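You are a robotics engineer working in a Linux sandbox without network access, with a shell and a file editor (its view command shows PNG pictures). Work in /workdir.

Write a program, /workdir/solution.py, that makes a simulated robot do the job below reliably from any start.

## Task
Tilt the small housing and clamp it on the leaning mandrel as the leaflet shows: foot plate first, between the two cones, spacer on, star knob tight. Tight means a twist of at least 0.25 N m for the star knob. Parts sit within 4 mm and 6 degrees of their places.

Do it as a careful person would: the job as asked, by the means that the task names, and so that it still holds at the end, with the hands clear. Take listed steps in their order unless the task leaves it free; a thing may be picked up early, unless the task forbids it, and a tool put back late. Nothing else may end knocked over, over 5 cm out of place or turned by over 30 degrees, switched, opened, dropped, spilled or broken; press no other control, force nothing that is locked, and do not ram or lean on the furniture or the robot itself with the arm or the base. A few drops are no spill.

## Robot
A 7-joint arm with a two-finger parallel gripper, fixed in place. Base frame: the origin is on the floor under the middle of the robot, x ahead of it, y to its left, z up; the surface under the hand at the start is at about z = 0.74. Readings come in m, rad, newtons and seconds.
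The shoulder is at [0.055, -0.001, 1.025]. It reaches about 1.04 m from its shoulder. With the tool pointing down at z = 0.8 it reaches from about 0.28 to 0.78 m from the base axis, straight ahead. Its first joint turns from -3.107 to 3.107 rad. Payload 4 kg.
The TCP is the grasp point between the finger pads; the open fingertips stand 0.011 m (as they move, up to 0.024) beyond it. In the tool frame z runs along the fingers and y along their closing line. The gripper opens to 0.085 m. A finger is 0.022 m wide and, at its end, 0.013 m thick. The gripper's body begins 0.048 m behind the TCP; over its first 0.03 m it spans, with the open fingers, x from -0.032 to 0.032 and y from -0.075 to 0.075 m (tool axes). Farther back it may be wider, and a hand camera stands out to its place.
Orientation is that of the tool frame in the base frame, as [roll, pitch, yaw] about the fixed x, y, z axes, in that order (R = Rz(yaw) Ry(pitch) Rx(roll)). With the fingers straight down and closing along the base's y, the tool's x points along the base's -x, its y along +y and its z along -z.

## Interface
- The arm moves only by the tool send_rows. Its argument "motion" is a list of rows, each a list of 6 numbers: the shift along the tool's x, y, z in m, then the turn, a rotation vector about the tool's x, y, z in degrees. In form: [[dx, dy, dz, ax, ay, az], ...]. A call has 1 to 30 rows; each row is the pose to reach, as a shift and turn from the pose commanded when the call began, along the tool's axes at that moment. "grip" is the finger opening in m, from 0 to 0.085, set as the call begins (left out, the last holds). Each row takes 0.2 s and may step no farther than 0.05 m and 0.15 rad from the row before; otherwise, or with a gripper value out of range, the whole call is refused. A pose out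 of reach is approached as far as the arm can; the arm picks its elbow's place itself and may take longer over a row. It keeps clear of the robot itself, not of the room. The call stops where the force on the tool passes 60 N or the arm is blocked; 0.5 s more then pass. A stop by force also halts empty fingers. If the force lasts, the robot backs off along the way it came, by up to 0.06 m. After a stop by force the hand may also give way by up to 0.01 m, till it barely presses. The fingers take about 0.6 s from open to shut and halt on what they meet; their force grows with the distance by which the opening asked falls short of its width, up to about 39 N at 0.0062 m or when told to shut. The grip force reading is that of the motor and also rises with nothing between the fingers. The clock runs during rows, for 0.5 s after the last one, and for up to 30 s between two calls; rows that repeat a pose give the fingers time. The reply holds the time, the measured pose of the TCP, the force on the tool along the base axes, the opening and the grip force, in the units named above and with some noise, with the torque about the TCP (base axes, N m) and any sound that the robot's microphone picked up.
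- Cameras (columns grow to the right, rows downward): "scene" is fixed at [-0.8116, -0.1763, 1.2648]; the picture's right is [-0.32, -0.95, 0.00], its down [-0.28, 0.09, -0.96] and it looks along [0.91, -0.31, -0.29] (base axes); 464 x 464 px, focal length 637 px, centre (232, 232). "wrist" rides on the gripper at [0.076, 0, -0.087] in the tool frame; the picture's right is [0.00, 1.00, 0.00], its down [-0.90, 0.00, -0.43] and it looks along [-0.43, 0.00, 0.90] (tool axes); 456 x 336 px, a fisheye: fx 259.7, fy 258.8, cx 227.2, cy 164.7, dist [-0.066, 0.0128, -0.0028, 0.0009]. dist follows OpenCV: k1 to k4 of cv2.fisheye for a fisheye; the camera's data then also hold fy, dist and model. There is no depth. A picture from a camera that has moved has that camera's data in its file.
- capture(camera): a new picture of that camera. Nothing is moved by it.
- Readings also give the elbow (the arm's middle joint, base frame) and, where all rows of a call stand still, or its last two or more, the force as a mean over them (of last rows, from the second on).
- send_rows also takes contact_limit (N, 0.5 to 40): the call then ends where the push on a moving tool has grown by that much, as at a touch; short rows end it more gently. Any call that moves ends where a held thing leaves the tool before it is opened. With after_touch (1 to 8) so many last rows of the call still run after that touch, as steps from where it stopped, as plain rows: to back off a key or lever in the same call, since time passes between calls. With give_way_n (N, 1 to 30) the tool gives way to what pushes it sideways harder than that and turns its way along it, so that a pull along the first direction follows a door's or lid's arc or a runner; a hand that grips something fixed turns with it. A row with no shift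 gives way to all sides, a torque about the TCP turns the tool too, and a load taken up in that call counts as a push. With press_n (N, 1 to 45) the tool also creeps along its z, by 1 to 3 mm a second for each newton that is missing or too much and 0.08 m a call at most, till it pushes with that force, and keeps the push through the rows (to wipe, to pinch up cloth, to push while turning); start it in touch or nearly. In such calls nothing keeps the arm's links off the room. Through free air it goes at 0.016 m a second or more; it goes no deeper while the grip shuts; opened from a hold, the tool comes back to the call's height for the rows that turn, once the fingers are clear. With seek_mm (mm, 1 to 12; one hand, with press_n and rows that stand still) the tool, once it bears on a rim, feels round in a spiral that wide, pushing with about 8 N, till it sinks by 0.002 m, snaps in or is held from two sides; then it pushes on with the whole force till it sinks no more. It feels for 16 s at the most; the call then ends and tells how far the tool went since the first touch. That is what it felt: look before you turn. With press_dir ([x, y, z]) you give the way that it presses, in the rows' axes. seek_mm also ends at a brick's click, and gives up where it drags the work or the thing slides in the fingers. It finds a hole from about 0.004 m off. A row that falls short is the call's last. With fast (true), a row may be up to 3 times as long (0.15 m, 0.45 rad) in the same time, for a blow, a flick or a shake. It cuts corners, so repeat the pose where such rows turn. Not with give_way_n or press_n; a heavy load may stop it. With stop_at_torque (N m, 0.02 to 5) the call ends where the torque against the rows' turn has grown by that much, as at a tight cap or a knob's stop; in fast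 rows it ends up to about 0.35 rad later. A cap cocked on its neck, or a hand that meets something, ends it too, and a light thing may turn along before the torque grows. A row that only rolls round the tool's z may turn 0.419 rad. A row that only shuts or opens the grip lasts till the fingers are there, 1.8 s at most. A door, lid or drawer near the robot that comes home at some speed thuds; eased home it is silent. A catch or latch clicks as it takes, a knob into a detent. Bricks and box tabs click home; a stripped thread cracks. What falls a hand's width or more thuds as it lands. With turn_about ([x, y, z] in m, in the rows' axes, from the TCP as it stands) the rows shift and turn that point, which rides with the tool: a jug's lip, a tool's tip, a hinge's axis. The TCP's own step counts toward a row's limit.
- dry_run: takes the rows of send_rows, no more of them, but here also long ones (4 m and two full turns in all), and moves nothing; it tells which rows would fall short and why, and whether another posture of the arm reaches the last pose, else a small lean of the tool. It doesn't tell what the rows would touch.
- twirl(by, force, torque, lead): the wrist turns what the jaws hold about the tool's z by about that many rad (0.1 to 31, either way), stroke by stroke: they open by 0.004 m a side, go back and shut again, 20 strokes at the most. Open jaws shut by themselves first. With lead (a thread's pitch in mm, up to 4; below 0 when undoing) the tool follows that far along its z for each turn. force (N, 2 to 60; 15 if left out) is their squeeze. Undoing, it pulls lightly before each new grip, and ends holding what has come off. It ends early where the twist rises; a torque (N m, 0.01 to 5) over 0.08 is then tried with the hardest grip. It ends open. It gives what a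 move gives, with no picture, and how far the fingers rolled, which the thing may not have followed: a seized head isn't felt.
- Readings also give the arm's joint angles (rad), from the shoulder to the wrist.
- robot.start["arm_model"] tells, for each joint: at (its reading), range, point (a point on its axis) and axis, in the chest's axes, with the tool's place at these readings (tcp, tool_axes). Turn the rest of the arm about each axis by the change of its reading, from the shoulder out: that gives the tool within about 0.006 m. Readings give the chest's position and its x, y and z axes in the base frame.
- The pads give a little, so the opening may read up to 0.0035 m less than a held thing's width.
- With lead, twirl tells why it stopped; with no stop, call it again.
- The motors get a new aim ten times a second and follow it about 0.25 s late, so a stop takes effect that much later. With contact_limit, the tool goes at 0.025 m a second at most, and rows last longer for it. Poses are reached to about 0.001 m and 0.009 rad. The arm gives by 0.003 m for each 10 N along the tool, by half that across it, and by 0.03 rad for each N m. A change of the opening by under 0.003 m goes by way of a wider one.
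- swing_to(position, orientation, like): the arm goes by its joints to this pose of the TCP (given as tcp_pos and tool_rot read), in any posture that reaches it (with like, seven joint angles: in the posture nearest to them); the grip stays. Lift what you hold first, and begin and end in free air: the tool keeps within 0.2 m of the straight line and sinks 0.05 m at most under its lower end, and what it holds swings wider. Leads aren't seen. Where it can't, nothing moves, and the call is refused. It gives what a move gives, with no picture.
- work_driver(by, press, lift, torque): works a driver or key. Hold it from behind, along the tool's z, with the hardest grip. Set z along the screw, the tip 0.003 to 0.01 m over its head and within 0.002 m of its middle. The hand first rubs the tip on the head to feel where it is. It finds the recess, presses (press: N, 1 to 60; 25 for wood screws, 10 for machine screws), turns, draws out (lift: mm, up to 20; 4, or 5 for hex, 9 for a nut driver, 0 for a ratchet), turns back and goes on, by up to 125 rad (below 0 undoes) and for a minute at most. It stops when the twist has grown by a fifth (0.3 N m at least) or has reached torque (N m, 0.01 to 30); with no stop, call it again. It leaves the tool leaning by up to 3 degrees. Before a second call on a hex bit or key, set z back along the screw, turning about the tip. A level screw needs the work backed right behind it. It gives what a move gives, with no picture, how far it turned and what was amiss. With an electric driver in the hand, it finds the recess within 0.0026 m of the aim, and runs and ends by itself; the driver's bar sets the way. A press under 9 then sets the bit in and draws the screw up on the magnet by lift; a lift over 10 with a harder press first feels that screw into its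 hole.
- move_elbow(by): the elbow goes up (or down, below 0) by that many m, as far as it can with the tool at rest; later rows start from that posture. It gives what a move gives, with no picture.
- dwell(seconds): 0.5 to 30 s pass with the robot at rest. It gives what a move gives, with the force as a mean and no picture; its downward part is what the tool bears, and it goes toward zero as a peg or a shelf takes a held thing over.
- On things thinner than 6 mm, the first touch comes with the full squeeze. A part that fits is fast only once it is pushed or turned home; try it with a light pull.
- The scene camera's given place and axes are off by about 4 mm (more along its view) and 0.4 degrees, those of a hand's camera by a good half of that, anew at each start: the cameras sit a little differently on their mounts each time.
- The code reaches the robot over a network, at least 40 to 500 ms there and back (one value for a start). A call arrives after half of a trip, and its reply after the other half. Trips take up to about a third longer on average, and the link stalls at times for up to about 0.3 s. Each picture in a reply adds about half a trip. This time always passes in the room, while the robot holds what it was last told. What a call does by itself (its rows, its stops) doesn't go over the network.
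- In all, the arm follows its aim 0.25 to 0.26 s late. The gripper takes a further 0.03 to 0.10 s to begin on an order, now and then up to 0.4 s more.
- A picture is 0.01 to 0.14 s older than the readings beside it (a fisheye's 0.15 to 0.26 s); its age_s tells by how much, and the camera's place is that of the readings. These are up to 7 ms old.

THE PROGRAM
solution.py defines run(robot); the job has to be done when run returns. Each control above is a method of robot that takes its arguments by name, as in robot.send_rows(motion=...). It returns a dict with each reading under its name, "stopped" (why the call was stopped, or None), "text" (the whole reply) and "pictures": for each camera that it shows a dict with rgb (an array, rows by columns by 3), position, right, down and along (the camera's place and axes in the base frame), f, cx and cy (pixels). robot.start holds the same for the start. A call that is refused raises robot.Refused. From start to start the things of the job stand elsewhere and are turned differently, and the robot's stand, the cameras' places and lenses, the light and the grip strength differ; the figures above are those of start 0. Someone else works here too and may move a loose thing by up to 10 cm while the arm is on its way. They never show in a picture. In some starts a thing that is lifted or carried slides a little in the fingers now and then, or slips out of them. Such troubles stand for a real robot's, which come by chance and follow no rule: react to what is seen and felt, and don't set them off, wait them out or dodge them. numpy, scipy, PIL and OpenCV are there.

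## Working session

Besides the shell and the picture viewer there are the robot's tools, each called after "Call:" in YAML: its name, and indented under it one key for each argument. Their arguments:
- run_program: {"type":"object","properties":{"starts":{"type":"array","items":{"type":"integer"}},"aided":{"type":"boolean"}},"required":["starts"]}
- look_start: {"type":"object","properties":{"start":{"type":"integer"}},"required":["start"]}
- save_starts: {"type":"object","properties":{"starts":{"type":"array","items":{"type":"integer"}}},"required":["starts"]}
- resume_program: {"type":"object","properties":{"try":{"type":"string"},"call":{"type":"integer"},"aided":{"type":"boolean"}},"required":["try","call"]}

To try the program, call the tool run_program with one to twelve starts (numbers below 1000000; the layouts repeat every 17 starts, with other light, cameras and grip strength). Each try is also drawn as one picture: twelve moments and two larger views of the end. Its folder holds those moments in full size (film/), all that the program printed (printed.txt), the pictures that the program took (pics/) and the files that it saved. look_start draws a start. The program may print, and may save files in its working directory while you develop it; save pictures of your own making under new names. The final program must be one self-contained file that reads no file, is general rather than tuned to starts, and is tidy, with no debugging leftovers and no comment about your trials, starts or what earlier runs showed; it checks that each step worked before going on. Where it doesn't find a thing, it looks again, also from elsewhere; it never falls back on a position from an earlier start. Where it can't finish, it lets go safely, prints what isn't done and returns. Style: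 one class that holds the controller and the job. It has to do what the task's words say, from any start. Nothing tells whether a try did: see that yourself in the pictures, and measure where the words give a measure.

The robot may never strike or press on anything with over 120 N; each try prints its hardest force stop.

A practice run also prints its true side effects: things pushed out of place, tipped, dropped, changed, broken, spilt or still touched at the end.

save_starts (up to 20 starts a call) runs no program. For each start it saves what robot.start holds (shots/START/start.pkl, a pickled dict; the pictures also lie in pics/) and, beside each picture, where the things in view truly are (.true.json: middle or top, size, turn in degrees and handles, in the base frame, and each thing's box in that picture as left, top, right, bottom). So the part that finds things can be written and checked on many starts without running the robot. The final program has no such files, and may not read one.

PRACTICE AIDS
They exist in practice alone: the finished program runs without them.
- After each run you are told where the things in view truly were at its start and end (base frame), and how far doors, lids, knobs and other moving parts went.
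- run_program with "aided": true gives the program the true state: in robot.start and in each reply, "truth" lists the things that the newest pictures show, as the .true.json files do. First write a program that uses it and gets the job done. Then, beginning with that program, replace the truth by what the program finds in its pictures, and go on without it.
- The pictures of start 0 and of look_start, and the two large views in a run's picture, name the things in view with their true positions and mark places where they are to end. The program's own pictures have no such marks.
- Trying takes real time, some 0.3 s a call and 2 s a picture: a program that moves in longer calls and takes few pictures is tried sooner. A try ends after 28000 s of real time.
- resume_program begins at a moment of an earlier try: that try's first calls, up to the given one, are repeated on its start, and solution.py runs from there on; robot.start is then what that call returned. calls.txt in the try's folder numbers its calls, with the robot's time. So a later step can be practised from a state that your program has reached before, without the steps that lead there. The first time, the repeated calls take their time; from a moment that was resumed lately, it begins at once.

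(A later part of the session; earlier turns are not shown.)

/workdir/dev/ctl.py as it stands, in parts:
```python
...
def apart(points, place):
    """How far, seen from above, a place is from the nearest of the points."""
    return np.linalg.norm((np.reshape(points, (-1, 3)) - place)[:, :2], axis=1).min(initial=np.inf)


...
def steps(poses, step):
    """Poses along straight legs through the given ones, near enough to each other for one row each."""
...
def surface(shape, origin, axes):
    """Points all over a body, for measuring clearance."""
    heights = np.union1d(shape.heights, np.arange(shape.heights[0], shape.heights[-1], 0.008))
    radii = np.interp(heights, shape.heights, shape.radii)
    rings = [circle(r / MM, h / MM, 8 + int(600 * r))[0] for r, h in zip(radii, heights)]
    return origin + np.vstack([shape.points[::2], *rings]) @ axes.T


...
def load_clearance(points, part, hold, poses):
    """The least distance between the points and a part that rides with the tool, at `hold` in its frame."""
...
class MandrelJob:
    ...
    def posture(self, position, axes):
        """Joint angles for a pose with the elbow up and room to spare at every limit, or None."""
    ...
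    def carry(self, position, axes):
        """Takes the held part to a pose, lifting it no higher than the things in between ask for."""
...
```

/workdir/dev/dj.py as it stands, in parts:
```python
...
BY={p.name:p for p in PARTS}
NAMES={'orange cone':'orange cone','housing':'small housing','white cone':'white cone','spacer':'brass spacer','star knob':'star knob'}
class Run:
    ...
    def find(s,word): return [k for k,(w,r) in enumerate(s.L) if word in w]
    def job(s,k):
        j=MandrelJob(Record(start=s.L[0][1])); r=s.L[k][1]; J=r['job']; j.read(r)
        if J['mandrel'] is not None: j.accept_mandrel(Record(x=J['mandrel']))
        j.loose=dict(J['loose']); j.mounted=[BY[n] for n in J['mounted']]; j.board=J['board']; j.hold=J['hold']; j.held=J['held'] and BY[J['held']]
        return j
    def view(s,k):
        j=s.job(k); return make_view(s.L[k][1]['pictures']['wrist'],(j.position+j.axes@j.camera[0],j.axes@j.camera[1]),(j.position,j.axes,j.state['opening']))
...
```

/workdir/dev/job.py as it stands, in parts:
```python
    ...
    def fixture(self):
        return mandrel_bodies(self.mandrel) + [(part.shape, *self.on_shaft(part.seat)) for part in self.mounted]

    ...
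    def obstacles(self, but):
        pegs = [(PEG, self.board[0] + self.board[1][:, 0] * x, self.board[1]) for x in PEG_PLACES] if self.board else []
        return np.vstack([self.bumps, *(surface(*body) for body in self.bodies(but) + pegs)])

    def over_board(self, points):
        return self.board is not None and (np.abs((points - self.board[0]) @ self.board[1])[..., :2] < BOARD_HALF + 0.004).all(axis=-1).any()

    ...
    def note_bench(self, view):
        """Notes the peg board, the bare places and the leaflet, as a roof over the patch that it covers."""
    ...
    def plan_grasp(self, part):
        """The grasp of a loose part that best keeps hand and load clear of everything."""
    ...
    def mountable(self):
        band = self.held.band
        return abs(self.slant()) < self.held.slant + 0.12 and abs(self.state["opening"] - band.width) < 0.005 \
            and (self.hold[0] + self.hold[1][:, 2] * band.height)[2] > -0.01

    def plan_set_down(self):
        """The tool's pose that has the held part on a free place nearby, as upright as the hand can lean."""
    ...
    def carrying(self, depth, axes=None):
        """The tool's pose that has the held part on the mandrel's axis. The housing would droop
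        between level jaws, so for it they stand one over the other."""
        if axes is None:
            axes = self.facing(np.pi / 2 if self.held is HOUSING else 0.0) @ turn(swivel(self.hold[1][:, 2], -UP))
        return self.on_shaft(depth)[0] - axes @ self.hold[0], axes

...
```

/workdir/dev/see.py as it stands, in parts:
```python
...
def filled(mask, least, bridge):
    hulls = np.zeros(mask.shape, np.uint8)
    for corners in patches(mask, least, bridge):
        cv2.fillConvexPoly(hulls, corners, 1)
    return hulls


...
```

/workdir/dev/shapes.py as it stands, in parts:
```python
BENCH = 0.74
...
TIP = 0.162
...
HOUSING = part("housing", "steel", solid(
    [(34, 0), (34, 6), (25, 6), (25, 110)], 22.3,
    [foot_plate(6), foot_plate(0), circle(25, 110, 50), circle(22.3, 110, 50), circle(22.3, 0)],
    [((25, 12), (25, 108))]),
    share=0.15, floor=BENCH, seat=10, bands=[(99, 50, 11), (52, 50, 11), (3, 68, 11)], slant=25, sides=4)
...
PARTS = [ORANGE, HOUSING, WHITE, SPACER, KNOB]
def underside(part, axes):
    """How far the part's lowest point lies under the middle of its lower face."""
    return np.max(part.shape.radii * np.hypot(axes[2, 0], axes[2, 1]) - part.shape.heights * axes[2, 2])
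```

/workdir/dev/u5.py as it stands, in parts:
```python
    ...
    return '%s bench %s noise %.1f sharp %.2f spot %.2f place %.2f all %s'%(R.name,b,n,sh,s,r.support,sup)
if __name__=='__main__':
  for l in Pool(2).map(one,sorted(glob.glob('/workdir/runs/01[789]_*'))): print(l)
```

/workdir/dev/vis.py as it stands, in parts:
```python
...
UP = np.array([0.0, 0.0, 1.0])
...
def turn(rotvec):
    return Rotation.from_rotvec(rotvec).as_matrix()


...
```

View /workdir/dev/a.png

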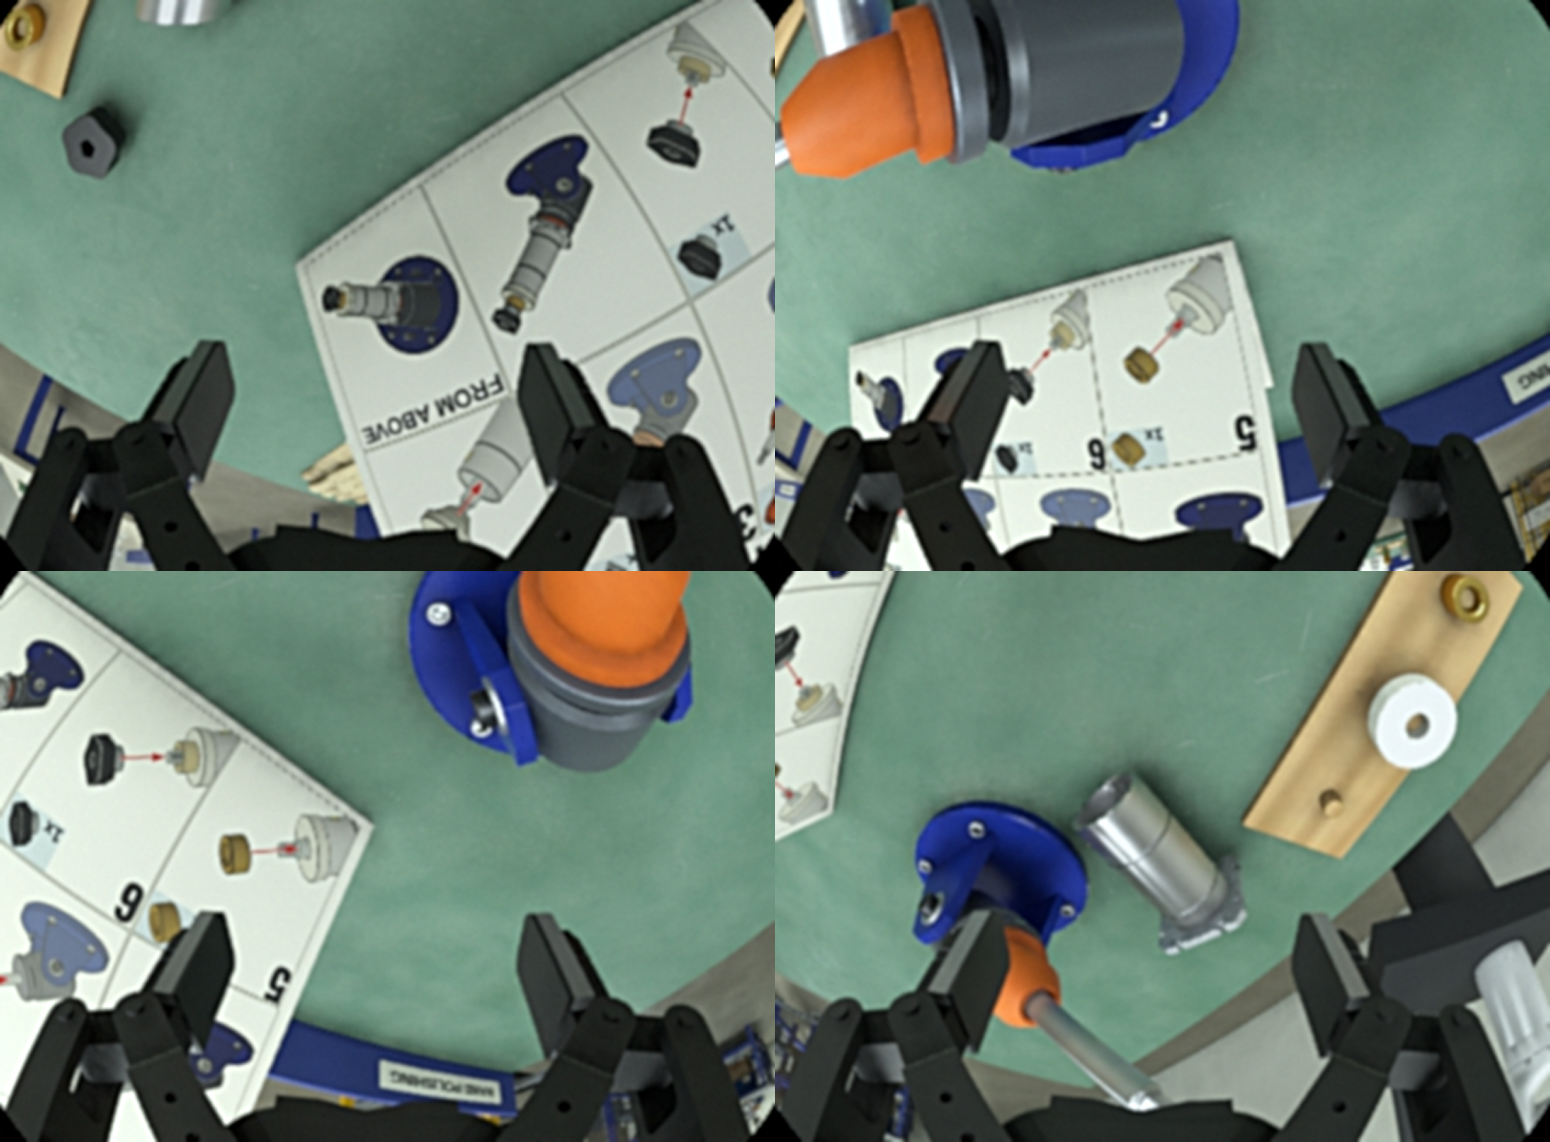

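```bash
cd /workdir/dev; cat > mc.py <<'E'
from dj import *
import glob,time
from multiprocessing import Pool
TILTS={'orange cone':[0,0,0,100,100,110,180],'housing':[0,95,95],'white cone':[0,0,55,55,180],'spacer':[0,90],'star knob':[0,45,90,180]}
def scenes(d):
    R=Run(os.path.basename(d)); base=R.job(6)
    for k in (1,2): base.note_bench(R.view(k))
    seen=set()
    for k in R.find('take/'):
        j=R.job(k); p=PARTS[len(j.mounted)]
        if p.name in seen or p.name not in j.loose: continue
        seen.add(p.name); j.bare,j.clutter=base.bare,base.clutter
        yield R,j,p
def cases(d,N=5):
    rng=np.random.default_rng(int(d.split('start')[1]))
    for R,j,p in scenes(d):
        o,a=j.loose.pop(p.name); j.held=p; j.hold=((o-j.position)@j.axes,j.axes.T@a); j.position=j.position+0.03*UP; j.state=dict(j.state,opening=p.band.width)
        got=[]; j.follow=lambda poses,**k:(got.append(poses),True)[1]; j.carry(*j.carrying(TIP+0.035)); path=steps([(j.position,j.axes),*got[0]],0.025)
        pts=j.obstacles(p); hold=j.hold; j.held=None
        for n in range(N):
            q,A=path[rng.integers(3,min(len(path),36))]; at=q+A@(hold[0]+hold[1][:,2]*p.height/2); h=at[2]-BENCH
            end=at[:2]+rng.normal(0,0.36*h,2); axes=turn(UP*rng.uniform(0,6.28))@turn([0,np.radians(rng.choice(TILTS[p.name])),0])@turn(UP*rng.uniform(0,6.28)*(p is not HOUSING))
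            def pose(xy):
                og=np.array([*xy,0])-axes[:,2]*p.height/2; og[2]=BENCH+underside(p,axes)
                if j.over_board(surface(p.shape,og,axes)[::5]): og[2]+=0.009
                return og
            ok=False
            for t in np.linspace(0,1,30):
                xy=end+(at[:2]-end)*t*1.3; og=pose(xy)
                if load_clearance(pts,p,(np.zeros(3),np.eye(3)),[(og,axes)])>0.001 and apart([j.fixture()[1][1]],np.array([*xy,0]))>0.07: ok=True; break
            if ok: yield R,j,p,og,axes,h
def one(d):
    out=[]
    for R,j,p,og,axes,h in cases(d):
        mid=og+axes[:,2]*p.height/2; rel=((mid-j.root)@turn(UP*j.mandrel[3])*1e3).round()[:2]
        cell=((mid[:2]+1)/0.01).round().astype(int); ext=filled(j.bare,200,9)[cell[0],cell[1]]
        j.loose[p.name]=og,axes; res='ok'; t0=time.time()
        try:
            g=j.plan_grasp(p); del j.loose[p.name]; keep=j.position,j.axes,j.joints
            j.held=p; j.hold=((og-g.position)@g.axes,g.axes.T@axes); j.state=dict(j.state,opening=g.band.width); j.position,j.axes=g.position,g.axes; j.joints=j.posture(g.position,g.axes)
            if not j.mountable():
                res='regrasp'
                try: j.plan_set_down()
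                except RuntimeError: res='NO PLACE'
            j.held=None; j.position,j.axes,j.joints=keep
        except InterruptedError: res='NO ROOM'
        out.append((res if ext else 'off',R.name,p.name,round(np.degrees(np.arccos(axes[2,2]))),rel,round(np.hypot(*mid[:2]),2),round(apart(j.clutter,mid),2),round(time.time()-t0,1),og,axes))
    return out
if __name__=='__main__':
    D=[f'/workdir/runs/017_start{k}' for k in (0,1,3,8)]+sorted(glob.glob('/workdir/runs/018_*'))
    O=[o for x in Pool(2).map(one,D) for o in x]; pickle.dump(O,open('mc.pkl','wb'))
    import collections; print(collections.Counter(o[0] for o in O),max(o[7] for o in O))
    for o in O:
        if o[0][:2]=='NO': print(*o[:8])
E
time python3 mc.py
```

```text
/workdir/dev/mc.py:47: RuntimeWarning: invalid value encountered in arccos
  out.append((res if ext else 'off',R.name,p.name,round(np.degrees(np.arccos(axes[2,2]))),rel,round(np.hypot(*mid[:2]),2),round(apart(j.clutter,mid),2),round(time.time()-t0,1),og,axes))
/workdir/dev/mc.py:47: RuntimeWarning: invalid value encountered in arccos
  out.append((res if ext else 'off',R.name,p.name,round(np.degrees(np.arccos(axes[2,2]))),rel,round(np.hypot(*mid[:2]),2),round(apart(j.clutter,mid),2),round(time.time()-t0,1),og,axes))
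multiprocessing.pool.RemoteTraceback: 
"""
Traceback (most recent call last):
  File "/workdir/dev/mc.py", line 47, in one
    out.append((res if ext else 'off',R.name,p.name,round(np.degrees(np.arccos(axes[2,2]))),rel,round(np.hypot(*mid[:2]),2),round(apart(j.clutter,mid),2),round(time.time()-t0,1),og,axes))
                                                    ~~~~~^^^^^^^^^^^^^^^^^^^^^^^^^^^^^^^^^^
ValueError: cannot convert float NaN to integer
"""

The above exception was the direct cause of the following exception:

Traceback (most recent call last):
  File "/workdir/dev/mc.py", line 51, in <module>
    O=[o for x in Pool(2).map(one,D) for o in x]; pickle.dump(O,open('mc.pkl','wb'))
                  ~~~~~~~~~~~^^^^^^^
ValueError: cannot convert float NaN to integer

real	0m43.502s
user	1m24.897s
sys	0m0.758s
```

```bash
cd /workdir; ls; ls dev; wc -l dev/*.py solution.py; cat dev/build.sh
```

```text
__pycache__
dev
pics
runs
shots
solution.py
start0
a.png
b.png
base.py
build.sh
c1.py
calls.py
ctl.py
dj.py
ds.py
ds_hou.png
ds_ora.png
ds_spa.png
ds_sta.png
ds_whi.png
dv.py
e1.py
find.py
harness.py
job.py
kin.py
lib.py
m3.py
m4.py
m5.py
m6.py
mc.py
met.py
met2.py
mont.py
old1
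s0.png
s1.png
see.py
shapes.py
slips.py
survey.py
t1.py
t10.pkl
t10.py
t11.py
t12.py
t13.py
t14.py
t15.py
t16.py
t17.py
t18.py
t2.py
t3.pkl
t3.py
t4.py
t5.py
t6.py
t7.py
t7b.py
t7c.py
t8.py
t9.py
t_tail.py
u1.py
u10.py
u11.py
u2.py
u3.py
u4.py
u5.py
u6.py
u7.py
u8.py
u9.py
vis.py
w0.png
w1.png
x0.py
x1_tail.py
x2.pkl
x2_tail.py
x3_tail.py
    25 dev/base.py
    30 dev/c1.py
     5 dev/calls.py
   309 dev/ctl.py
    28 dev/dj.py
    31 dev/ds.py
    30 dev/dv.py
    18 dev/e1.py
   138 dev/find.py
    68 dev/harness.py
   529 dev/job.py
    37 dev/kin.py
    30 dev/lib.py
    27 dev/m3.py
    25 dev/m4.py
    12 dev/m5.py
    18 dev/m6.py
    54 dev/mc.py
    25 dev/met.py
    37 dev/met2.py
    10 dev/mont.py
   192 dev/see.py
    86 dev/shapes.py
    15 dev/slips.py
    31 dev/survey.py
     7 dev/t1.py
    12 dev/t10.py
    17 dev/t11.py
    34 dev/t12.py
    13 dev/t13.py
    10 dev/t14.py
    17 dev/t15.py
    12 dev/t16.py
     9 dev/t17.py
    21 dev/t18.py
    12 dev/t2.py
    29 dev/t3.py
    12 dev/t4.py
    11 dev/t5.py
    21 dev/t6.py
    24 dev/t7.py
    25 dev/t7b.py
    26 dev/t7c.py
     8 dev/t8.py
    13 dev/t9.py
    90 dev/t_tail.py
    12 dev/u1.py
    11 dev/u10.py
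     9 dev/u11.py
    16 dev/u2.py
    25 dev/u3.py
     8 dev/u4.py
    19 dev/u5.py
     8 dev/u6.py
    13 dev/u7.py
    15 dev/u8.py
    30 dev/u9.py
   180 dev/vis.py
    68 dev/x0.py
    19 dev/x1_tail.py
    48 dev/x2_tail.py
    22 dev/x3_tail.py
  1539 solution.py
  4275 total
cd /workdir/dev
cat vis.py see.py shapes.py find.py kin.py ctl.py job.py ${1:-harness.py} > ../solution.py && python3 -m py_compile ../solution.py && wc -l ../solution.py
```

```bash
cd /workdir/dev; cat vis.py see.py
```

```text
from itertools import product
from types import SimpleNamespace as Record

import cv2
import numpy as np
from scipy.spatial.transform import Rotation

MM = 1e-3
UP = np.array([0.0, 0.0, 1.0])


def unit(v):
    v = np.asarray(v, float)
    return v / np.linalg.norm(v, axis=-1, keepdims=True)


def turn(rotvec):
    return Rotation.from_rotvec(rotvec).as_matrix()


def rotvec(matrix):
    return Rotation.from_matrix(matrix).as_rotvec()


def level(angle):
    return np.array([np.cos(angle), np.sin(angle), 0.0])


def frame(z, towards):
    """Axes with the given z, and x as near to `towards` as it can be."""
    z = unit(z)
    x = unit(towards - z * np.dot(towards, z))
    return np.column_stack([x, np.cross(z, x), z])


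def loop(xy, height):
    """Points and tangents of a closed level curve (given in mm)."""
    points = np.column_stack([xy, np.full(len(xy), height)]) * MM
    return points, unit(np.roll(points, -1, 0) - np.roll(points, 1, 0))


def circle(radius, height, count=40):
    a = np.linspace(0, 2 * np.pi, count, endpoint=False)
    return loop(radius * np.column_stack([np.cos(a), np.sin(a)]), height)


def solid(profile, bore, curves, walls):
    """A turned body: outer profile (radius, height), bore radius, its sharp edges and
    the stretches of wall whose silhouette can be seen, all in mm."""
    profile = np.array(profile, float) * MM
    flank = []
    for (r0, h0), (r1, h1) in walls:
        count = max(2, int(abs(h1 - h0) / 3))
        for t in (np.arange(count) + 0.5) / count:
            flank.append([(r0 + t * (r1 - r0)) * MM, (h0 + t * (h1 - h0)) * MM, (r1 - r0) / (h1 - h0)])
    return Record(radii=profile[:, 0], heights=profile[:, 1] + 1e-7 * np.arange(len(profile)), bore=bore * MM,
                  points=np.vstack([c[0] for c in curves]), tangents=np.vstack([c[1] for c in curves]),
                  flank=np.array(flank).reshape(-1, 3))


def hidden_by(shape, points, eye):
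    """Which points the shape hides from the eye; all in the shape's own frame."""
    ray = unit(eye - points)
    middle = UP * (shape.heights[0] + shape.heights[-1]) / 2
    size = np.hypot(shape.radii.max(), (shape.heights[-1] - shape.heights[0]) / 2)
    nearest = np.sum((middle - points) * ray, axis=1)
    first, last = np.maximum(nearest - size, 0), np.maximum(nearest + size, 0)
    steps = first[:, None] + (last - first)[:, None] * np.linspace(0.08, 1, 40) ** 1.6
    q = points[:, None] + ray[:, None] * steps[..., None]
    r, h, skin = np.hypot(q[..., 0], q[..., 1]), q[..., 2], 0.25 * MM
    outer = np.minimum(np.interp(h - skin, shape.heights, shape.radii, 0, 0),
                       np.interp(h + skin, shape.heights, shape.radii, 0, 0))
    return ((r < outer - skin) & (r > shape.bore + skin)).any(axis=1)


def outline(shape, eye):
    """Visible edge points of a shape with their tangents, in its own frame."""
    r, h, slope = shape.flank.T
    cosine = (r + slope * (eye[2] - h)) / max(np.hypot(eye[0], eye[1]), 1e-6)
    seen = np.abs(cosine) < 0.9
    points, tangents = [shape.points], [shape.tangents]
    for side in (-1, 1):
        a = np.arctan2(eye[1], eye[0]) + side * np.arccos(cosine[seen])
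        out = np.column_stack([np.cos(a), np.sin(a), np.zeros(len(a))])
        points.append(out * r[seen, None] + UP * h[seen, None])
        tangents.append(unit(out * slope[seen, None] + UP))
    points, tangents = np.vstack(points), np.vstack(tangents)
    keep = ~hidden_by(shape, points, eye)
    return points[keep], tangents[keep]


def camera_pose(view, mount):
    return view.position + view.axes @ mount[:3], view.axes @ turn(mount[3:])


def project(view, points, mount):
    position, axes = camera_pose(view, mount)
    c = (points - position) @ axes
    r = np.hypot(c[..., 0], c[..., 1]) + 1e-12
    angle = np.arctan2(r, c[..., 2])
    if view.dist is None:
        reach = np.tan(np.minimum(angle, 1.5))
    else:
        reach = angle * np.polyval([*view.dist[::-1], 1.0], np.minimum(angle, 1.5) ** 2)
    return view.centre + view.focal * c[..., :2] * (reach / r)[..., None]


def sample(image, pixels):
    """Bilinear look-up; zero outside the picture."""
    flat = pixels.reshape(-1, 2).astype(np.float32)
    count = len(flat)
    flat = np.vstack([flat, np.zeros((-count % 512 or 512, 2), np.float32)]).reshape(-1, 512, 2)
    values = cv2.remap(image, flat, None, cv2.INTER_LINEAR)
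    return values.reshape(-1, *image.shape[2:])[:count].reshape(*pixels.shape[:-1], *image.shape[2:])


def nearest_edges(view, pixels, normals, reach):
    """Offset (px) along each normal to the likeliest edge, and how far to trust it."""
    offsets = np.arange(-np.ceil(reach) - 1.5, np.ceil(reach) + 1.6, 0.5)
    line = pixels[:, None] + normals[:, None] * offsets[:, None]
    along = normals[:, None, ::-1] * [1.2, -1.2]
    colour = sum(sample(view.image, line + k * along) for k in (-1, 0, 1)) / 3
    slope = np.linalg.norm(colour[:, 2:] - colour[:, :-2], axis=2)
    offsets = offsets[1:-1]
    peak = (slope[:, 1:-1] >= slope[:, :-2]) & (slope[:, 1:-1] > slope[:, 2:])
    merit = peak * np.sqrt(slope[:, 1:-1]) * np.exp(-0.5 * (offsets[1:-1] / (0.7 * reach)) ** 2)
    k, rows = merit.argmax(axis=1) + 1, np.arange(len(pixels))
    before, top, after = slope[rows, k - 1], slope[rows, k], slope[rows, k + 1]
    shift = offsets[k] + 0.25 * (before - after) / np.minimum(before - 2 * top + after, -1e-6)
    trust = np.clip((top - 3) / 12, 0, 1) * (merit.max(axis=1) > 0)
    return np.clip(shift, -reach - 2, reach + 2), trust


def match(view, bodies, mount, reach, others=()):
    """Pairs the visible edge points of the bodies (shape, origin, axes) with edges of the picture."""
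    eye = camera_pose(view, mount)[0]
    pairs = []
    for index, (shape, origin, axes) in enumerate(bodies):
        local, tangents = outline(shape, (eye - origin) @ axes)
        points = origin + local @ axes.T
        pixels = project(view, points, mount)
        along = project(view, points + 0.1 * MM * tangents @ axes.T, mount) - pixels
        keep = sample(view.free, pixels) > 0.99
        for other, at, turned in [*bodies[:index], *bodies[index + 1:], *others]:
            keep &= ~hidden_by(other, (points - at) @ turned, (eye - at) @ turned)
        if keep.any():
            normals = unit(along[keep] + 1e-12)[:, ::-1] * [1, -1]
            shift, trust = nearest_edges(view, pixels[keep], normals, reach)
            pairs.append(Record(view=view, body=index, local=local[keep], normals=normals, trust=trust,
                                pixels=pixels[keep] + normals * shift[:, None]))
    return pairs


def fit(place, start, spread, views, reaches, others=(), usual=0.0):
    """Fits parameters to the edges in the views. place(x) gives the bodies and the camera's
    mounting error; `spread` is how far each parameter may be from `usual`."""
    start, spread = np.array(start, float), np.array(spread, float)
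    x = start.copy()

    def misses(values):
        bodies, mount = place(values)
        return np.concatenate([np.sum(p.normals * (project(
            p.view, bodies[p.body][1] + p.local @ bodies[p.body][2].T, mount) - p.pixels), axis=1) for p in pairs])

    for reach in reaches:
        pairs = [p for view in views for p in match(view, *place(x), reach, others)]
        if not pairs:
            return Record(x=start, support=0.0, count=0, sigma=spread, pairs=[])
        trust = np.concatenate([p.trust for p in pairs])
        miss = misses(x)
        jacobian = np.column_stack([(misses(x + 1e-3 * step) - miss) / 1e-3 for step in np.diag(spread)])
        step = np.zeros(len(x))
        for _ in range(6):
            weight = trust / (1 + ((miss + jacobian @ step) / (0.3 * reach)) ** 2) ** 2
            normal = jacobian.T @ (jacobian * weight[:, None]) + np.eye(len(x))
            step = -np.linalg.solve(normal, jacobian.T @ (weight * miss) + (x - usual) / spread)
        x = x + step * spread
    support = float(np.mean(trust * (np.abs(misses(x)) < 1.0)))
    return Record(x=x, support=support, count=len(trust), pairs=pairs,
                  sigma=spread * np.sqrt(np.diag(np.linalg.inv(normal))))


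def ramp(value, low, high):
    return np.clip((value - low) / (high - low), 0, 1)


PADS = [1, 4]


def finger_boxes(opening):
    """Boxes (centre, half size) in the tool frame that hold the palm and the fingers, with their PADS."""
    reach = fingertip(opening)
    boxes = [((0, 0, -0.065), (0.019, 0.04, 0.017))]
    for side in (-1, 1):
        boxes.append(((0, side * (opening / 2 + 0.0065), reach - 0.019), (0.011, 0.0065, 0.019)))
        boxes.append(((0, side * (opening / 2 + 0.016), reach - 0.055), (0.0175, 0.018, 0.014)))
        boxes.append(((0, side * (opening / 4 + 0.034), -0.058), (0.0175, 0.022, 0.01)))
    return np.array(boxes)


def fingertip(opening):
    """How far the fingertips stand beyond the TCP at this opening."""
    return np.sqrt(0.0572 ** 2 - (opening / 2 - 0.005) ** 2) - 0.0322


def picture_pose(picture):
    axes = np.column_stack([picture[k] for k in ("right", "down", "along")])
    return np.array(picture["position"], float), Rotation.from_matrix(axes).as_matrix()


def make_view(picture, pose, hand=None):
    """A picture with its camera, colour classes and edge maps. `hand` is (TCP, axes, opening)
    for the wrist camera, whose picture shows the fingers."""
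    rgb = picture["rgb"].astype(np.float32)
    view = Record(rgb=picture["rgb"], position=pose[0], axes=pose[1], dist=picture.get("dist"),
                  focal=np.array([picture["f"], picture.get("fy", picture["f"])]),
                  centre=np.array([picture["cx"], picture["cy"]]),
                  image=cv2.GaussianBlur(rgb, (0, 0), 0.6), free=np.zeros(rgb.shape[:2], np.float32))
    view.free[3:-3, 3:-3] = 1
    if hand is not None:
        tcp, axes, opening = hand
        rows, columns = np.indices(rgb.shape[:2])
        view.free[np.hypot(columns - view.centre[0], rows - view.centre[1]) > 0.97 * view.focal[0]] = 0
        corners = np.array([(x, y, z) for x in (-1, 0, 1) for y in (-1, 0, 1) for z in (-1, 0, 1)])
        for centre, half in finger_boxes(opening):
            pixels = project(view, tcp + (centre + corners * half) @ axes.T, NO_ERROR)
            hull = cv2.convexHull(pixels.round().astype(np.int32))
            cv2.fillConvexPoly(view.free, hull, 0)
            cv2.polylines(view.free, [hull], True, 0, 7)
    bench = bench_colour(view)
    view.classes = colour_classes(view, bench)
    view.image = sharpen(view.image * float(np.clip(150 / bench[1], 0.8, 1.6)))
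    view.edges = edge_maps(view.image) * view.free[..., None]
    return view


def sharpen(image):
    """Makes up for a soft lens, by how much steeper the strongest edges are than in a blurred copy."""
    def slopes(picture):
        return np.hypot(*np.gradient(picture.mean(axis=2)))

    soft = cv2.GaussianBlur(image, (0, 0), 1.9)
    fine, coarse = slopes(image), slopes(soft)
    ridges = (coarse > np.percentile(coarse, 97)) & (fine >= 0.9 * cv2.dilate(fine, np.ones((3, 3))))
    steepness = np.median(fine[ridges] / coarse[ridges]) if ridges.any() else 2.4
    return image + (image - soft) * float(np.clip((2.4 - steepness) / max(steepness - 1, 0.1), 0, 1.2))


def bench_colour(view):
    spots = grid(np.array([0, 0, BENCH]), 1.0, 0.015)
    pixels = project(view, spots[np.hypot(spots[:, 0], spots[:, 1]) > 0.3], NO_ERROR)
    seen = sample(view.image, pixels[sample(view.free, pixels) > 0.99]) + 1
    if len(seen) < 50:
        seen = view.image[::4, ::4].reshape(-1, 3) + 1
    green = 2 * seen[:, 1] / (seen[:, 0] + seen[:, 2]) * (seen[:, 1] > seen[:, 2]) * (seen[:, 1] > 40)
    return np.median(seen[green >= np.percentile(green, 70)], axis=0)


def colour_classes(view, bench):
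    """How much each pixel looks like each material, with the green bench as the colour reference."""
    r, g, b = np.moveaxis((view.image + 4) / (bench + 4) * np.float32([0.81, 1, 0.85]), 2, 0)
    red, blue = np.log(r / g), np.log(b / g)
    grey = ramp(np.hypot(red, blue), 0.19, 0.10)
    classes = {
        "blue": ramp(blue, 0.3, 0.55),
        "orange": ramp(red, 0.32, 0.48) * ramp(blue, -0.15, -0.3),
        "white": grey * ramp(g, 0.95, 1.2),
        "black": ramp(g, 0.9, 0.7) * ramp(np.abs(red), 0.17, 0.1) * ramp(np.abs(blue), 0.35, 0.25),
        "brass": ramp(-blue - 1.5 * red, 0.1, 0.25) * ramp(red, -0.05, 0.03),
        "green": ramp(np.hypot(red + 0.21, blue + 0.17), 0.19, 0.11),
        "wood": ramp(np.hypot(red - 0.15, blue + 0.33), 0.24, 0.16) * ramp(g, 0.6, 0.8),
    }
    classes["ground"] = np.maximum(classes["green"], classes["wood"])
    classes["steel"] = 1 - np.max([classes[name] for name in ("ground", "blue", "orange")], axis=0)
    return {name: (value * view.free).astype(np.float32) for name, value in classes.items()}


def edge_maps(image):
    """For eight directions, how clearly an edge with that normal lies at or next to each pixel."""
    gx, gy = cv2.Sobel(image, cv2.CV_32F, 1, 0) / 8, cv2.Sobel(image, cv2.CV_32F, 0, 1) / 8
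    slopes = [np.linalg.norm(gx * np.cos(a) + gy * np.sin(a), axis=2) for a in np.arange(8) * np.pi / 8]
    maps = [ramp(slopes[k] - 2 * slopes[k - 4], 2, 12).astype(np.float32) for k in range(8)]
    return np.dstack([cv2.GaussianBlur(cv2.dilate(m, np.ones((2, 2))), (0, 0), 0.9) for m in maps])


def grid(centre, half, step):
    offsets = np.arange(-half, half + step / 2, step)
    return centre + np.stack(np.meshgrid(offsets, offsets, [0.0], indexing="ij"), axis=-1).reshape(-1, 3)


def plan_of(view, image, centre, half, step, mount):
    """An image of this view, redrawn as a plan of the level of `centre`; with each cell's place."""
    spots = grid(centre, half, step)
    spots = spots.reshape(round(len(spots) ** 0.5), -1, 3)
    return sample(image, project(view, spots, mount)), spots


def patches(mask, least, bridge):
    """The corners (row, column) of each patch that has at least so many cells once gaps are bridged."""
    mask = cv2.morphologyEx(mask.astype(np.uint8), cv2.MORPH_OPEN, np.ones((3, 3), np.uint8))
    mask = cv2.morphologyEx(mask, cv2.MORPH_CLOSE, np.ones((bridge, bridge), np.uint8))
    contours = cv2.findContours(mask, cv2.RETR_EXTERNAL, cv2.CHAIN_APPROX_SIMPLE)[0]
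    return [cv2.convexHull(contour) for contour in contours if cv2.contourArea(contour) >= least]


def filled(mask, least, bridge):
    hulls = np.zeros(mask.shape, np.uint8)
    for corners in patches(mask, least, bridge):
        cv2.fillConvexPoly(hulls, corners, 1)
    return hulls


def uncovered(view, bodies, mount):
    """The pixels that show none of the bodies."""
    mask = np.ones(view.free.shape, np.float32)
    for shape, origin, axes in bodies:
        rings = [project(view, origin + circle(r / MM + 2, h / MM, 16)[0] @ axes.T, mount)
                 for r, h in zip(shape.radii, shape.heights)]
        for pair in zip(rings, rings[1:]):
            cv2.fillConvexPoly(mask, cv2.convexHull(np.vstack(pair).round().astype(np.int32)), 0)
    return mask


def survey(view, bodies, mount):
    """Plans of the bench in 1 cm cells: where the view shows it bare, how far it extends, and
    where the leaflet stands over it."""
    open_view = uncovered(view, bodies, mount)
    image = np.dstack([view.classes["green"], view.classes["white"] * open_view])
    plan, spots = plan_of(view, image, UP * BENCH, 1.0, 0.01, mount)
    bare = plan[..., 0] > 0.5
    leaflet = filled((plan[..., 1] > 0.5) & (np.hypot(spots[..., 0], spots[..., 1]) > 0.5), 130, 3)
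    return Record(spots=spots, bare=bare, extent=filled(bare, 200, 9), leaflet=leaflet, open_view=open_view)


def blobs(view, colour, centre, half, size, mount, others=()):
    """Places on the level of `centre` where a colour is densest over a patch of this size, on the
    bench and apart from the other bodies: (strength, place), the strongest first."""
    bench = survey(view, others, mount)
    plan, spots = plan_of(view, view.classes[colour] * bench.open_view, centre, half + size, size / 5, mount)
    allowed = cv2.erode(bench.extent, np.ones((3, 3), np.uint8)) & ~bench.leaflet
    plan = cv2.GaussianBlur(plan * sample(allowed.astype(np.float32), (spots[..., 1::-1] + 1) / 0.01), (0, 0), 2.0)
    within = (np.abs(spots - centre).max(axis=2) <= half) & (np.hypot(spots[..., 0], spots[..., 1]) < 1.0)
    peaks = (plan == cv2.dilate(plan, np.ones((7, 7)))) & (plan > 0.03) & within
    if not peaks.any():
        return []
    ring = project(view, spots[peaks][:, None] + circle(1.3 * size / MM, 0, 16)[0], mount)
    ground, alike = (sample(image, ring).mean(axis=1) for image in (view.classes["ground"], view.classes[colour] * bench.open_view))
    strength = plan[peaks] * ramp(ground, 0.05, 0.4) * (1 - 0.7 * ramp(alike, 0.05, 0.3))
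    return [(strength[k], spots[peaks][k]) for k in np.argsort(-strength) if strength[k] > 0.03]


def best_shift(view, bodies, mount, half, ways=np.eye(3)[:2], gap=0.0):
    """Slides the bodies along two ways, by `gap` at least, to where their edges match best:
    (score, shift)."""
    eye = camera_pose(view, mount)[0]
    points, tangents = [], []
    for shape, origin, axes in bodies:
        local, along = outline(shape, (eye - origin) @ axes)
        points.append(origin + local @ axes.T)
        tangents.append(along @ axes.T)
    stride = 1 + sum(map(len, points)) // 120
    points, tangents = np.vstack(points)[::stride], np.vstack(tangents)[::stride]
    pixels = project(view, points, mount)
    along = project(view, points + 0.1 * MM * tangents, mount) - pixels
    bins = np.round(np.arctan2(-along[:, 0], along[:, 1]) * 8 / np.pi).astype(int) % 8
    flow = np.stack([project(view, points + MM * way, mount) - pixels for way in ways]) / MM
    shifts = grid(np.zeros(3), half, max(half / 50, 1.5 / np.linalg.norm(flow, axis=2).mean(axis=1).max()))[:, :2]
    shifts = shifts[np.linalg.norm(shifts, axis=1) >= gap]
    moved = np.round(pixels + np.tensordot(shifts, flow, 1)).astype(int)
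    moved = np.clip(moved, 0, np.array(view.free.shape[::-1]) - 1)
    scores = view.edges[moved[..., 1], moved[..., 0], bins].mean(axis=1)
    return scores.max(), shifts[scores.argmax()] @ ways
```

```bash
cd /workdir/dev; cat shapes.py find.py kin.py
```

```text
BENCH = 0.74
BOARD = BENCH + 0.009
NO_ERROR = np.zeros(6)

SHAFT = solid([(33, -85), (33, 0), (8, 0), (8, 145), (6, 148), (6, 162)], -1,
              [circle(32.7, 0, 60), circle(5.0, 162, 24), circle(7.9, 144.3, 24)],
              [((8, 5), (8, 144)), ((5.9, 149), (5.9, 160))])
FOOT = solid([(71, 0), (71, 12), (50, 12), (50, 80)], -1, [circle(71, 2, 70), circle(71, 12, 70)], [])
PEG = solid([(8, 0), (8, 26)], -1, [circle(7, 26, 24)], [])
PEG_PLACES = (-0.085, 0.0, 0.085)
BOARD_HALF = np.array([0.13, 0.045])
TIP = 0.162
LEAN = np.radians(40)
ROOT_HEIGHT = 0.1035


def mandrel_bodies(x):
    """x: the middle of the disc's face, heading, lean, and the foot's offset from its usual place."""
    axes = frame(level(x[3]) * np.cos(x[4]) + UP * np.sin(x[4]), UP)
    foot = np.array([x[0], x[1], BENCH]) + turn(UP * x[3]) @ (x[5:8] + [-0.0345, 0, 0])
    return [(SHAFT, x[:3], axes), (FOOT, foot, np.eye(3))]


WRIST_BOXES = np.array([((0, 0, -0.066), (0.032, 0.075, 0.018)),
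                        ((0, 0, -0.11), (0.04, 0.045, 0.035)),
                        ((0, 0, -0.23), (0.047, 0.047, 0.09)),
                        ((0.07, 0, -0.098), (0.032, 0.02, 0.027)),
                        ((-0.05, 0, -0.115), (0.018, 0.025, 0.025)),
                        ((0.06, 0, -0.158), (0.028, 0.048, 0.018))])


def star(height):
    a = np.linspace(0, 2 * np.pi, 60, endpoint=False)
    return loop((22.3 + 1.65 * np.cos(5 * a))[:, None] * np.column_stack([np.cos(a), np.sin(a)]), height)


def foot_plate(height):
    along = np.array([-24, -22, -12, -8, -4, 0, 4, 8, 12, 22, 24])
    side = np.column_stack([np.full(len(along), 33.8), along, np.full(len(along), height)]) * MM
    quarters = [turn(UP * k * np.pi / 2) for k in range(4)]
    return np.vstack([side @ q.T for q in quarters]), np.repeat([q[:, 1] for q in quarters], len(along), axis=0)


def part(name, colour, shape, share, floor, seat, bands, slant, sides=0):
    """A loose part. At least `share` of its outline has its colour; it usually stands on `floor`.
    Mounted, its lower face is `seat` from the mandrel's disc. The pads can take it by its bands:
    (height over that face, width, how far the fingertips reach past it), all in mm. For mounting
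    they take the first, with the hand within `slant` degrees of its axis. `sides`: 0 if it is round."""
    bands = [Record(height=h * MM, width=w * MM, bite=b * MM) for h, w, b in bands]
    return Record(name=name, colour=colour, shape=shape, share=share, floor=floor, seat=seat * MM, bands=bands,
                  band=bands[0], slant=np.radians(slant), sides=sides, height=shape.heights[-1], radius=shape.radii.max())


ORANGE = part("orange cone", "orange", solid(
    [(28, 0), (28, 9.6), (21.5, 9.6), (21.5, 34), (12.6, 54)], 8.3,
    [circle(28, 0), circle(28, 9.6), circle(21.5, 9.6), circle(12.6, 54), circle(8.4, 53, 30), circle(8.4, 0, 30)],
    [((21.5, 12), (21.5, 33)), ((20.6, 36), (13.5, 52))]),
    share=0.6, floor=BOARD, seat=0, bands=[(25, 43, 8), (5, 56, 11)], slant=25)
HOUSING = part("housing", "steel", solid(
    [(34, 0), (34, 6), (25, 6), (25, 110)], 22.3,
    [foot_plate(6), foot_plate(0), circle(25, 110, 50), circle(22.3, 110, 50), circle(22.3, 0)],
    [((25, 12), (25, 108))]),
    share=0.15, floor=BENCH, seat=10, bands=[(99, 50, 11), (52, 50, 11), (3, 68, 11)], slant=25, sides=4)
WHITE = part("white cone", "white", solid(
    [(13, 0), (21.5, 18), (21.5, 22), (28, 22), (28, 34)], 8.3,
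    [circle(13, 0, 30), circle(28, 22.4), circle(28, 34, 60), circle(8.2, 33.6, 30), circle(8.2, 0, 24)],
    [((13, 0), (21.5, 18)), ((28, 23), (28, 33))]),
    share=0.7, floor=BOARD, seat=98, bands=[(28, 56, 11)], slant=13)
SPACER = part("spacer", "brass", solid(
    [(15, 0), (15, 16)], 8.3,
    [circle(14.9, 0.3), circle(14.9, 16), circle(8.3, 16, 30), circle(8.3, 0, 24)],
    [((15, 1), (15, 15))]),
    share=0.3, floor=BOARD, seat=132, bands=[(9.5, 30, 6.5)], slant=13)
KNOB = part("star knob", "black", solid(
    [(12, 0), (12, 12), (21, 12), (21, 28)], 6,
    [star(28), star(12), circle(6.3, 28, 20), circle(12, 0, 36), circle(6.3, 0, 20)],
    [((12, 1), (12, 11))]),
    share=0.65, floor=BENCH, seat=148, bands=[(21, 48, 12)], slant=20, sides=5)
PARTS = [ORANGE, HOUSING, WHITE, SPACER, KNOB]


def underside(part, axes):
    """How far the part's lowest point lies under the middle of its lower face."""
    return np.max(part.shape.radii * np.hypot(axes[2, 0], axes[2, 1]) - part.shape.heights * axes[2, 2])


def fit_mandrel(views, x, reaches=(5, 3, 2, 1.5, 1.5)):
    """Fits the mandrel (x[:8]) together with the wrist camera's mounting error (x[8:])."""
    usual = np.array([x[0], x[1], BENCH + ROOT_HEIGHT, x[3], LEAN, 0, 0, 0, *NO_ERROR])
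    spread = [0.01, 0.01, 0.0006, 0.1, 0.001] + [0.0005] * 3 + [0.0012] * 3 + [0.0025] * 3
    return fit(lambda v: (mandrel_bodies(v), v[8:]), x, spread, views, reaches, usual=usual)


def match_mandrel(view, foot, headings, half):
    """Rough parameters of the mandrel for each heading, with their scores, the best first."""
    found = []
    for heading in headings:
        x = np.array([*(foot + 0.0345 * level(heading))[:2], BENCH + ROOT_HEIGHT, heading, LEAN, 0, 0, 0, *NO_ERROR])
        score, shift = best_shift(view, mandrel_bodies(x), NO_ERROR, half)
        x[:3] += shift
        found.append((score, x))
    return sorted(found, key=lambda pair: -pair[0])


def spot_mandrel(view):
    """The best match for the mandrel in one view: (score, parameters)."""
    seeds = blobs(view, "blue", UP * (BENCH + 0.02), 1.0, 0.1, NO_ERROR)[:2]
    found = [match_mandrel(view, seed, np.radians(np.arange(0, 360, 6)), 0.045)[0] for _, seed in seeds]
    return max(found, key=lambda pair: pair[0], default=(0.0, None))


def place_mandrel(views, rough):
    """The best of several fits around a rough match."""
    foot = mandrel_bodies(rough)[1][1]
    starts = [x for view in views for _, x in match_mandrel(view, foot, rough[3] + np.radians(np.arange(-12, 13, 2)), 0.03)[:4]]
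    return max((fit_mandrel(views, x) for x in starts), key=lambda result: result.support)


def colour_share(view, part, origin, axes, mount):
    """How much more of the part's colour lies inside its outline than around it."""
    shape = part.shape
    rim = np.vstack([circle(r / MM, h / MM, 12)[0] for r, h in zip(shape.radii, shape.heights)])
    hull = cv2.convexHull(project(view, origin + rim @ axes.T, mount).astype(np.float32))[:, 0]
    corners = np.vstack([hull, (hull + np.roll(hull, 1, 0)) / 2])
    middle = (hull.min(axis=0) + hull.max(axis=0)) / 2
    shares = []
    for scales in ((0.3, 0.5, 0.65, 0.8), (1.25, 1.45)):
        pixels = middle + np.multiply.outer(scales, corners - middle)
        shares.append(sample(view.classes[part.colour], pixels).sum() / (sample(view.free, pixels).sum() + 3))
    return shares[0] - shares[1]


def refine(views, part, origin, axes, mount, spread, ways=np.eye(3), others=(), reaches=(4, 3, 2, 1.5, 1.5)):
    """Fits a part's pose near the given one. `spread` limits its shifts along and turns about `ways`."""
    pivot = origin + axes[:, 2] * part.band.height

    def place(x):
        turned = turn(ways @ x[3:])
        return [(part.shape, pivot + turned @ (origin - pivot) + ways @ x[:3], turned @ axes)], mount

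    result = fit(place, np.zeros(6), np.maximum(spread, 1e-5), views, reaches, others)
    _, result.origin, result.axes = place(result.x)[0][0]
    shown = result.count / sum(len(outline(part.shape, (view.position - origin) @ axes)[0]) for view in views)
    result.share = np.mean([colour_share(view, part, result.origin, result.axes, mount) for view in views])
    result.support *= ramp(shown, 0.1, 0.45)
    result.merit = result.support * ramp(result.share, 0, part.share)
    return result


def attitudes(part):
    """Ways that a part may lie, about twenty degrees apart."""
    rolls = np.arange(2 if part.sides else 1) * np.pi / max(part.sides, 1)
    for tilt in np.radians([0, 25, 50, 72, 95, 115, 145, 180][:5 if part is SPACER else 8]):
        for azimuth in np.linspace(0, 2 * np.pi, 1 + int((35 if part is HOUSING else 17) * np.sin(tilt)), endpoint=False):
            for roll in rolls if 0 < tilt < 3 or not part.sides else np.arange(4) * np.pi / 2 / part.sides:
                yield turn(UP * azimuth) @ turn([0, tilt, 0]) @ turn(UP * roll)


def find_pose(views, part, centre, half, mount, others):
    """The best match for a part that lies in any way near a place on the bench."""
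    starts = []
    for axes in attitudes(part):
        middle = np.array([*centre[:2], BENCH + 0.003 + (axes[:, 2] * part.height / 2)[2] + underside(part, axes)])
        score, normal, target = 0.0, 1e-2 * np.eye(3), 1e-2 * middle
        for view in views:
            match, shift = best_shift(view, [(part.shape, middle - axes[:, 2] * part.height / 2, axes)], mount, half)
            ray = unit(middle + shift - camera_pose(view, mount)[0])
            across = np.eye(3) - np.outer(ray, ray)
            score, normal, target = score + match, normal + across, target + across @ (middle + shift)
        starts.append((score, np.linalg.solve(normal, target) - axes[:, 2] * part.height / 2, axes))
    starts = [start[1:] for start in sorted(starts, key=lambda start: -start[0])[:12]]
    matches = []
    for _ in range(3):
        for origin, axes in starts:
            match = refine(views, part, origin, axes, mount, [0.005] * 3 + [0.2] * 3, others=others, reaches=(6, 4, 3, 2, 1.5, 1.5))
            gap = match.origin[2] - underside(part, match.axes) - BENCH
            match.merit *= np.interp(gap, [-0.012, -0.004, 0.02, 0.045], [0.7, 1, 1, 0.7])
            matches.append(match)
        best = max(matches, key=lambda match: match.merit)
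        middle = best.origin + best.axes[:, 2] * part.height / 2
        nudged = best.axes @ turn(np.vstack([np.eye(3), -np.eye(3), [np.pi / 0.17, 0, 0]]) * [0.17, 0.17, 0.3])
        starts = [(middle - axes[:, 2] * part.height / 2, axes) for axes in nudged]
    return max(matches, key=lambda match: match.merit)


def at_rest(part, origin, axes):
    """A fitted pose, made plumb where the part stands flat on the bench or on the board."""
    middle = origin + axes[:, 2] * part.height / 2
    if part is SPACER and axes[2, 2] < 0:
        axes = axes * [1, -1, -1]
    floor = min((BENCH, BOARD), key=lambda z: abs(middle[2] - part.height / 2 - z))
    if axes[2, 2] > 0.997 and abs(middle[2] - part.height / 2 - floor) < 0.004:
        return np.array([*middle[:2], floor]), frame(UP, axes[:, 0])
    if not part.sides and abs(axes[2, 2]) < 0.999:
        axes = frame(axes[:, 2], UP)
    return middle - axes[:, 2] * part.height / 2, axes


def spot_standing(view, part, centre, half, mount, others):
    """Matches for a part that stands on the level of `centre` within `half` of it, the best first."""
    found = []
    for height in (0.8, 0.0) if part is HOUSING else (0.7,):
        for _, seed in blobs(view, part.colour, centre + UP * height * part.height, half, 2 * part.radius, mount, others)[:3]:
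            tries = []
            for yaw in np.arange(4 if part.sides else 1) * np.pi / 2 / max(part.sides, 1):
                origin, axes = np.array([*seed[:2], centre[2]]), turn(UP * yaw)
                score, shift = best_shift(view, [(part.shape, origin, axes)], mount, 0.008 + part.height / 3)
                tries.append((score, origin + shift, axes))
            _, origin, axes = max(tries, key=lambda t: t[0])
            found.append(refine([view], part, origin, axes, mount, [0.005, 0.005, 0.001, 0, 0, 0.2], others=others))
    return sorted(found, key=lambda match: -match.merit)


def spot_board(view, mount):
    """The pose of the peg board if the view shows the whole of it, or None."""
    plan, spots = plan_of(view, view.classes["wood"] * ramp(view.image[..., 0], 90, 110), UP * BOARD, 0.9, 0.003, mount)
    for corners in patches(plan > 0.5, 1500, 13):
        box = cv2.boxPoints(cv2.minAreaRect(corners))[:, ::-1] * 0.003 + spots[0, 0, :2]
        across, along = sorted((box[1] - box[0], box[2] - box[1]), key=np.linalg.norm)
        if np.abs([np.linalg.norm(along), np.linalg.norm(across)] - 2 * BOARD_HALF).max() < 0.014:
            return np.array([*box.mean(axis=0), BOARD]), frame(UP, np.array([*along, 0]))
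    return None


def arm_chain(start):
    """The arm's joints in the base frame, from the model that comes with the first reading."""
    model, chest, axes = start["arm_model"], np.array(start["chest position"]), np.array(start["chest axes"]).T
    return Record(at=np.array(model["at"]), range=np.array(model["range"]),
                  points=chest + np.array(model["point"]) @ axes.T, axes=unit(np.array(model["axis"]) @ axes.T),
                  tcp=chest + axes @ model["tcp"], tool=axes @ np.array(model["tool_axes"]).T)


def forward(chain, joints):
    """TCP, tool axes, and each joint's point and axis at these joint angles."""
    turned, shift, points, axes = np.eye(3), np.zeros(3), [], []
    for point, axis, own in zip(chain.points, chain.axes, turn(chain.axes * (joints - chain.at)[:, None])):
        points.append(turned @ point + shift)
        axes.append(turned @ axis)
        turned = turned @ own
        shift = points[-1] - turned @ point
    return turned @ chain.tcp + shift, turned @ chain.tool, np.array(points), np.array(axes)


def inverse(chain, position, axes, joints):
    """Joint angles near the given ones that reach a pose, kept away from their limits; or None."""
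    low, high = chain.range.T
    for _ in range(60):
        tcp, tool, points, hinges = forward(chain, joints)
        error = np.concatenate([position - tcp, 0.3 * rotvec(axes @ tool.T)])
        jacobian = np.vstack([np.cross(hinges, tcp - points).T, 0.3 * hinges.T])
        inverse_map = jacobian.T @ np.linalg.inv(jacobian @ jacobian.T + 1e-4 * np.eye(6))
        relief = np.maximum(low + 0.4 - joints, 0) - np.maximum(joints - high + 0.4, 0)
        relief[2] -= 0.1 * joints[2]
        relief -= inverse_map @ jacobian @ relief
        step = inverse_map @ error + 0.5 * relief
        if np.linalg.norm(error) < 5e-4 and np.abs(step).max() < 0.01:
            break
        joints = np.clip(joints + step / max(1.0, np.abs(step).max() / 0.35), low, high)
    return joints if np.linalg.norm(error) < 2e-3 else None
```

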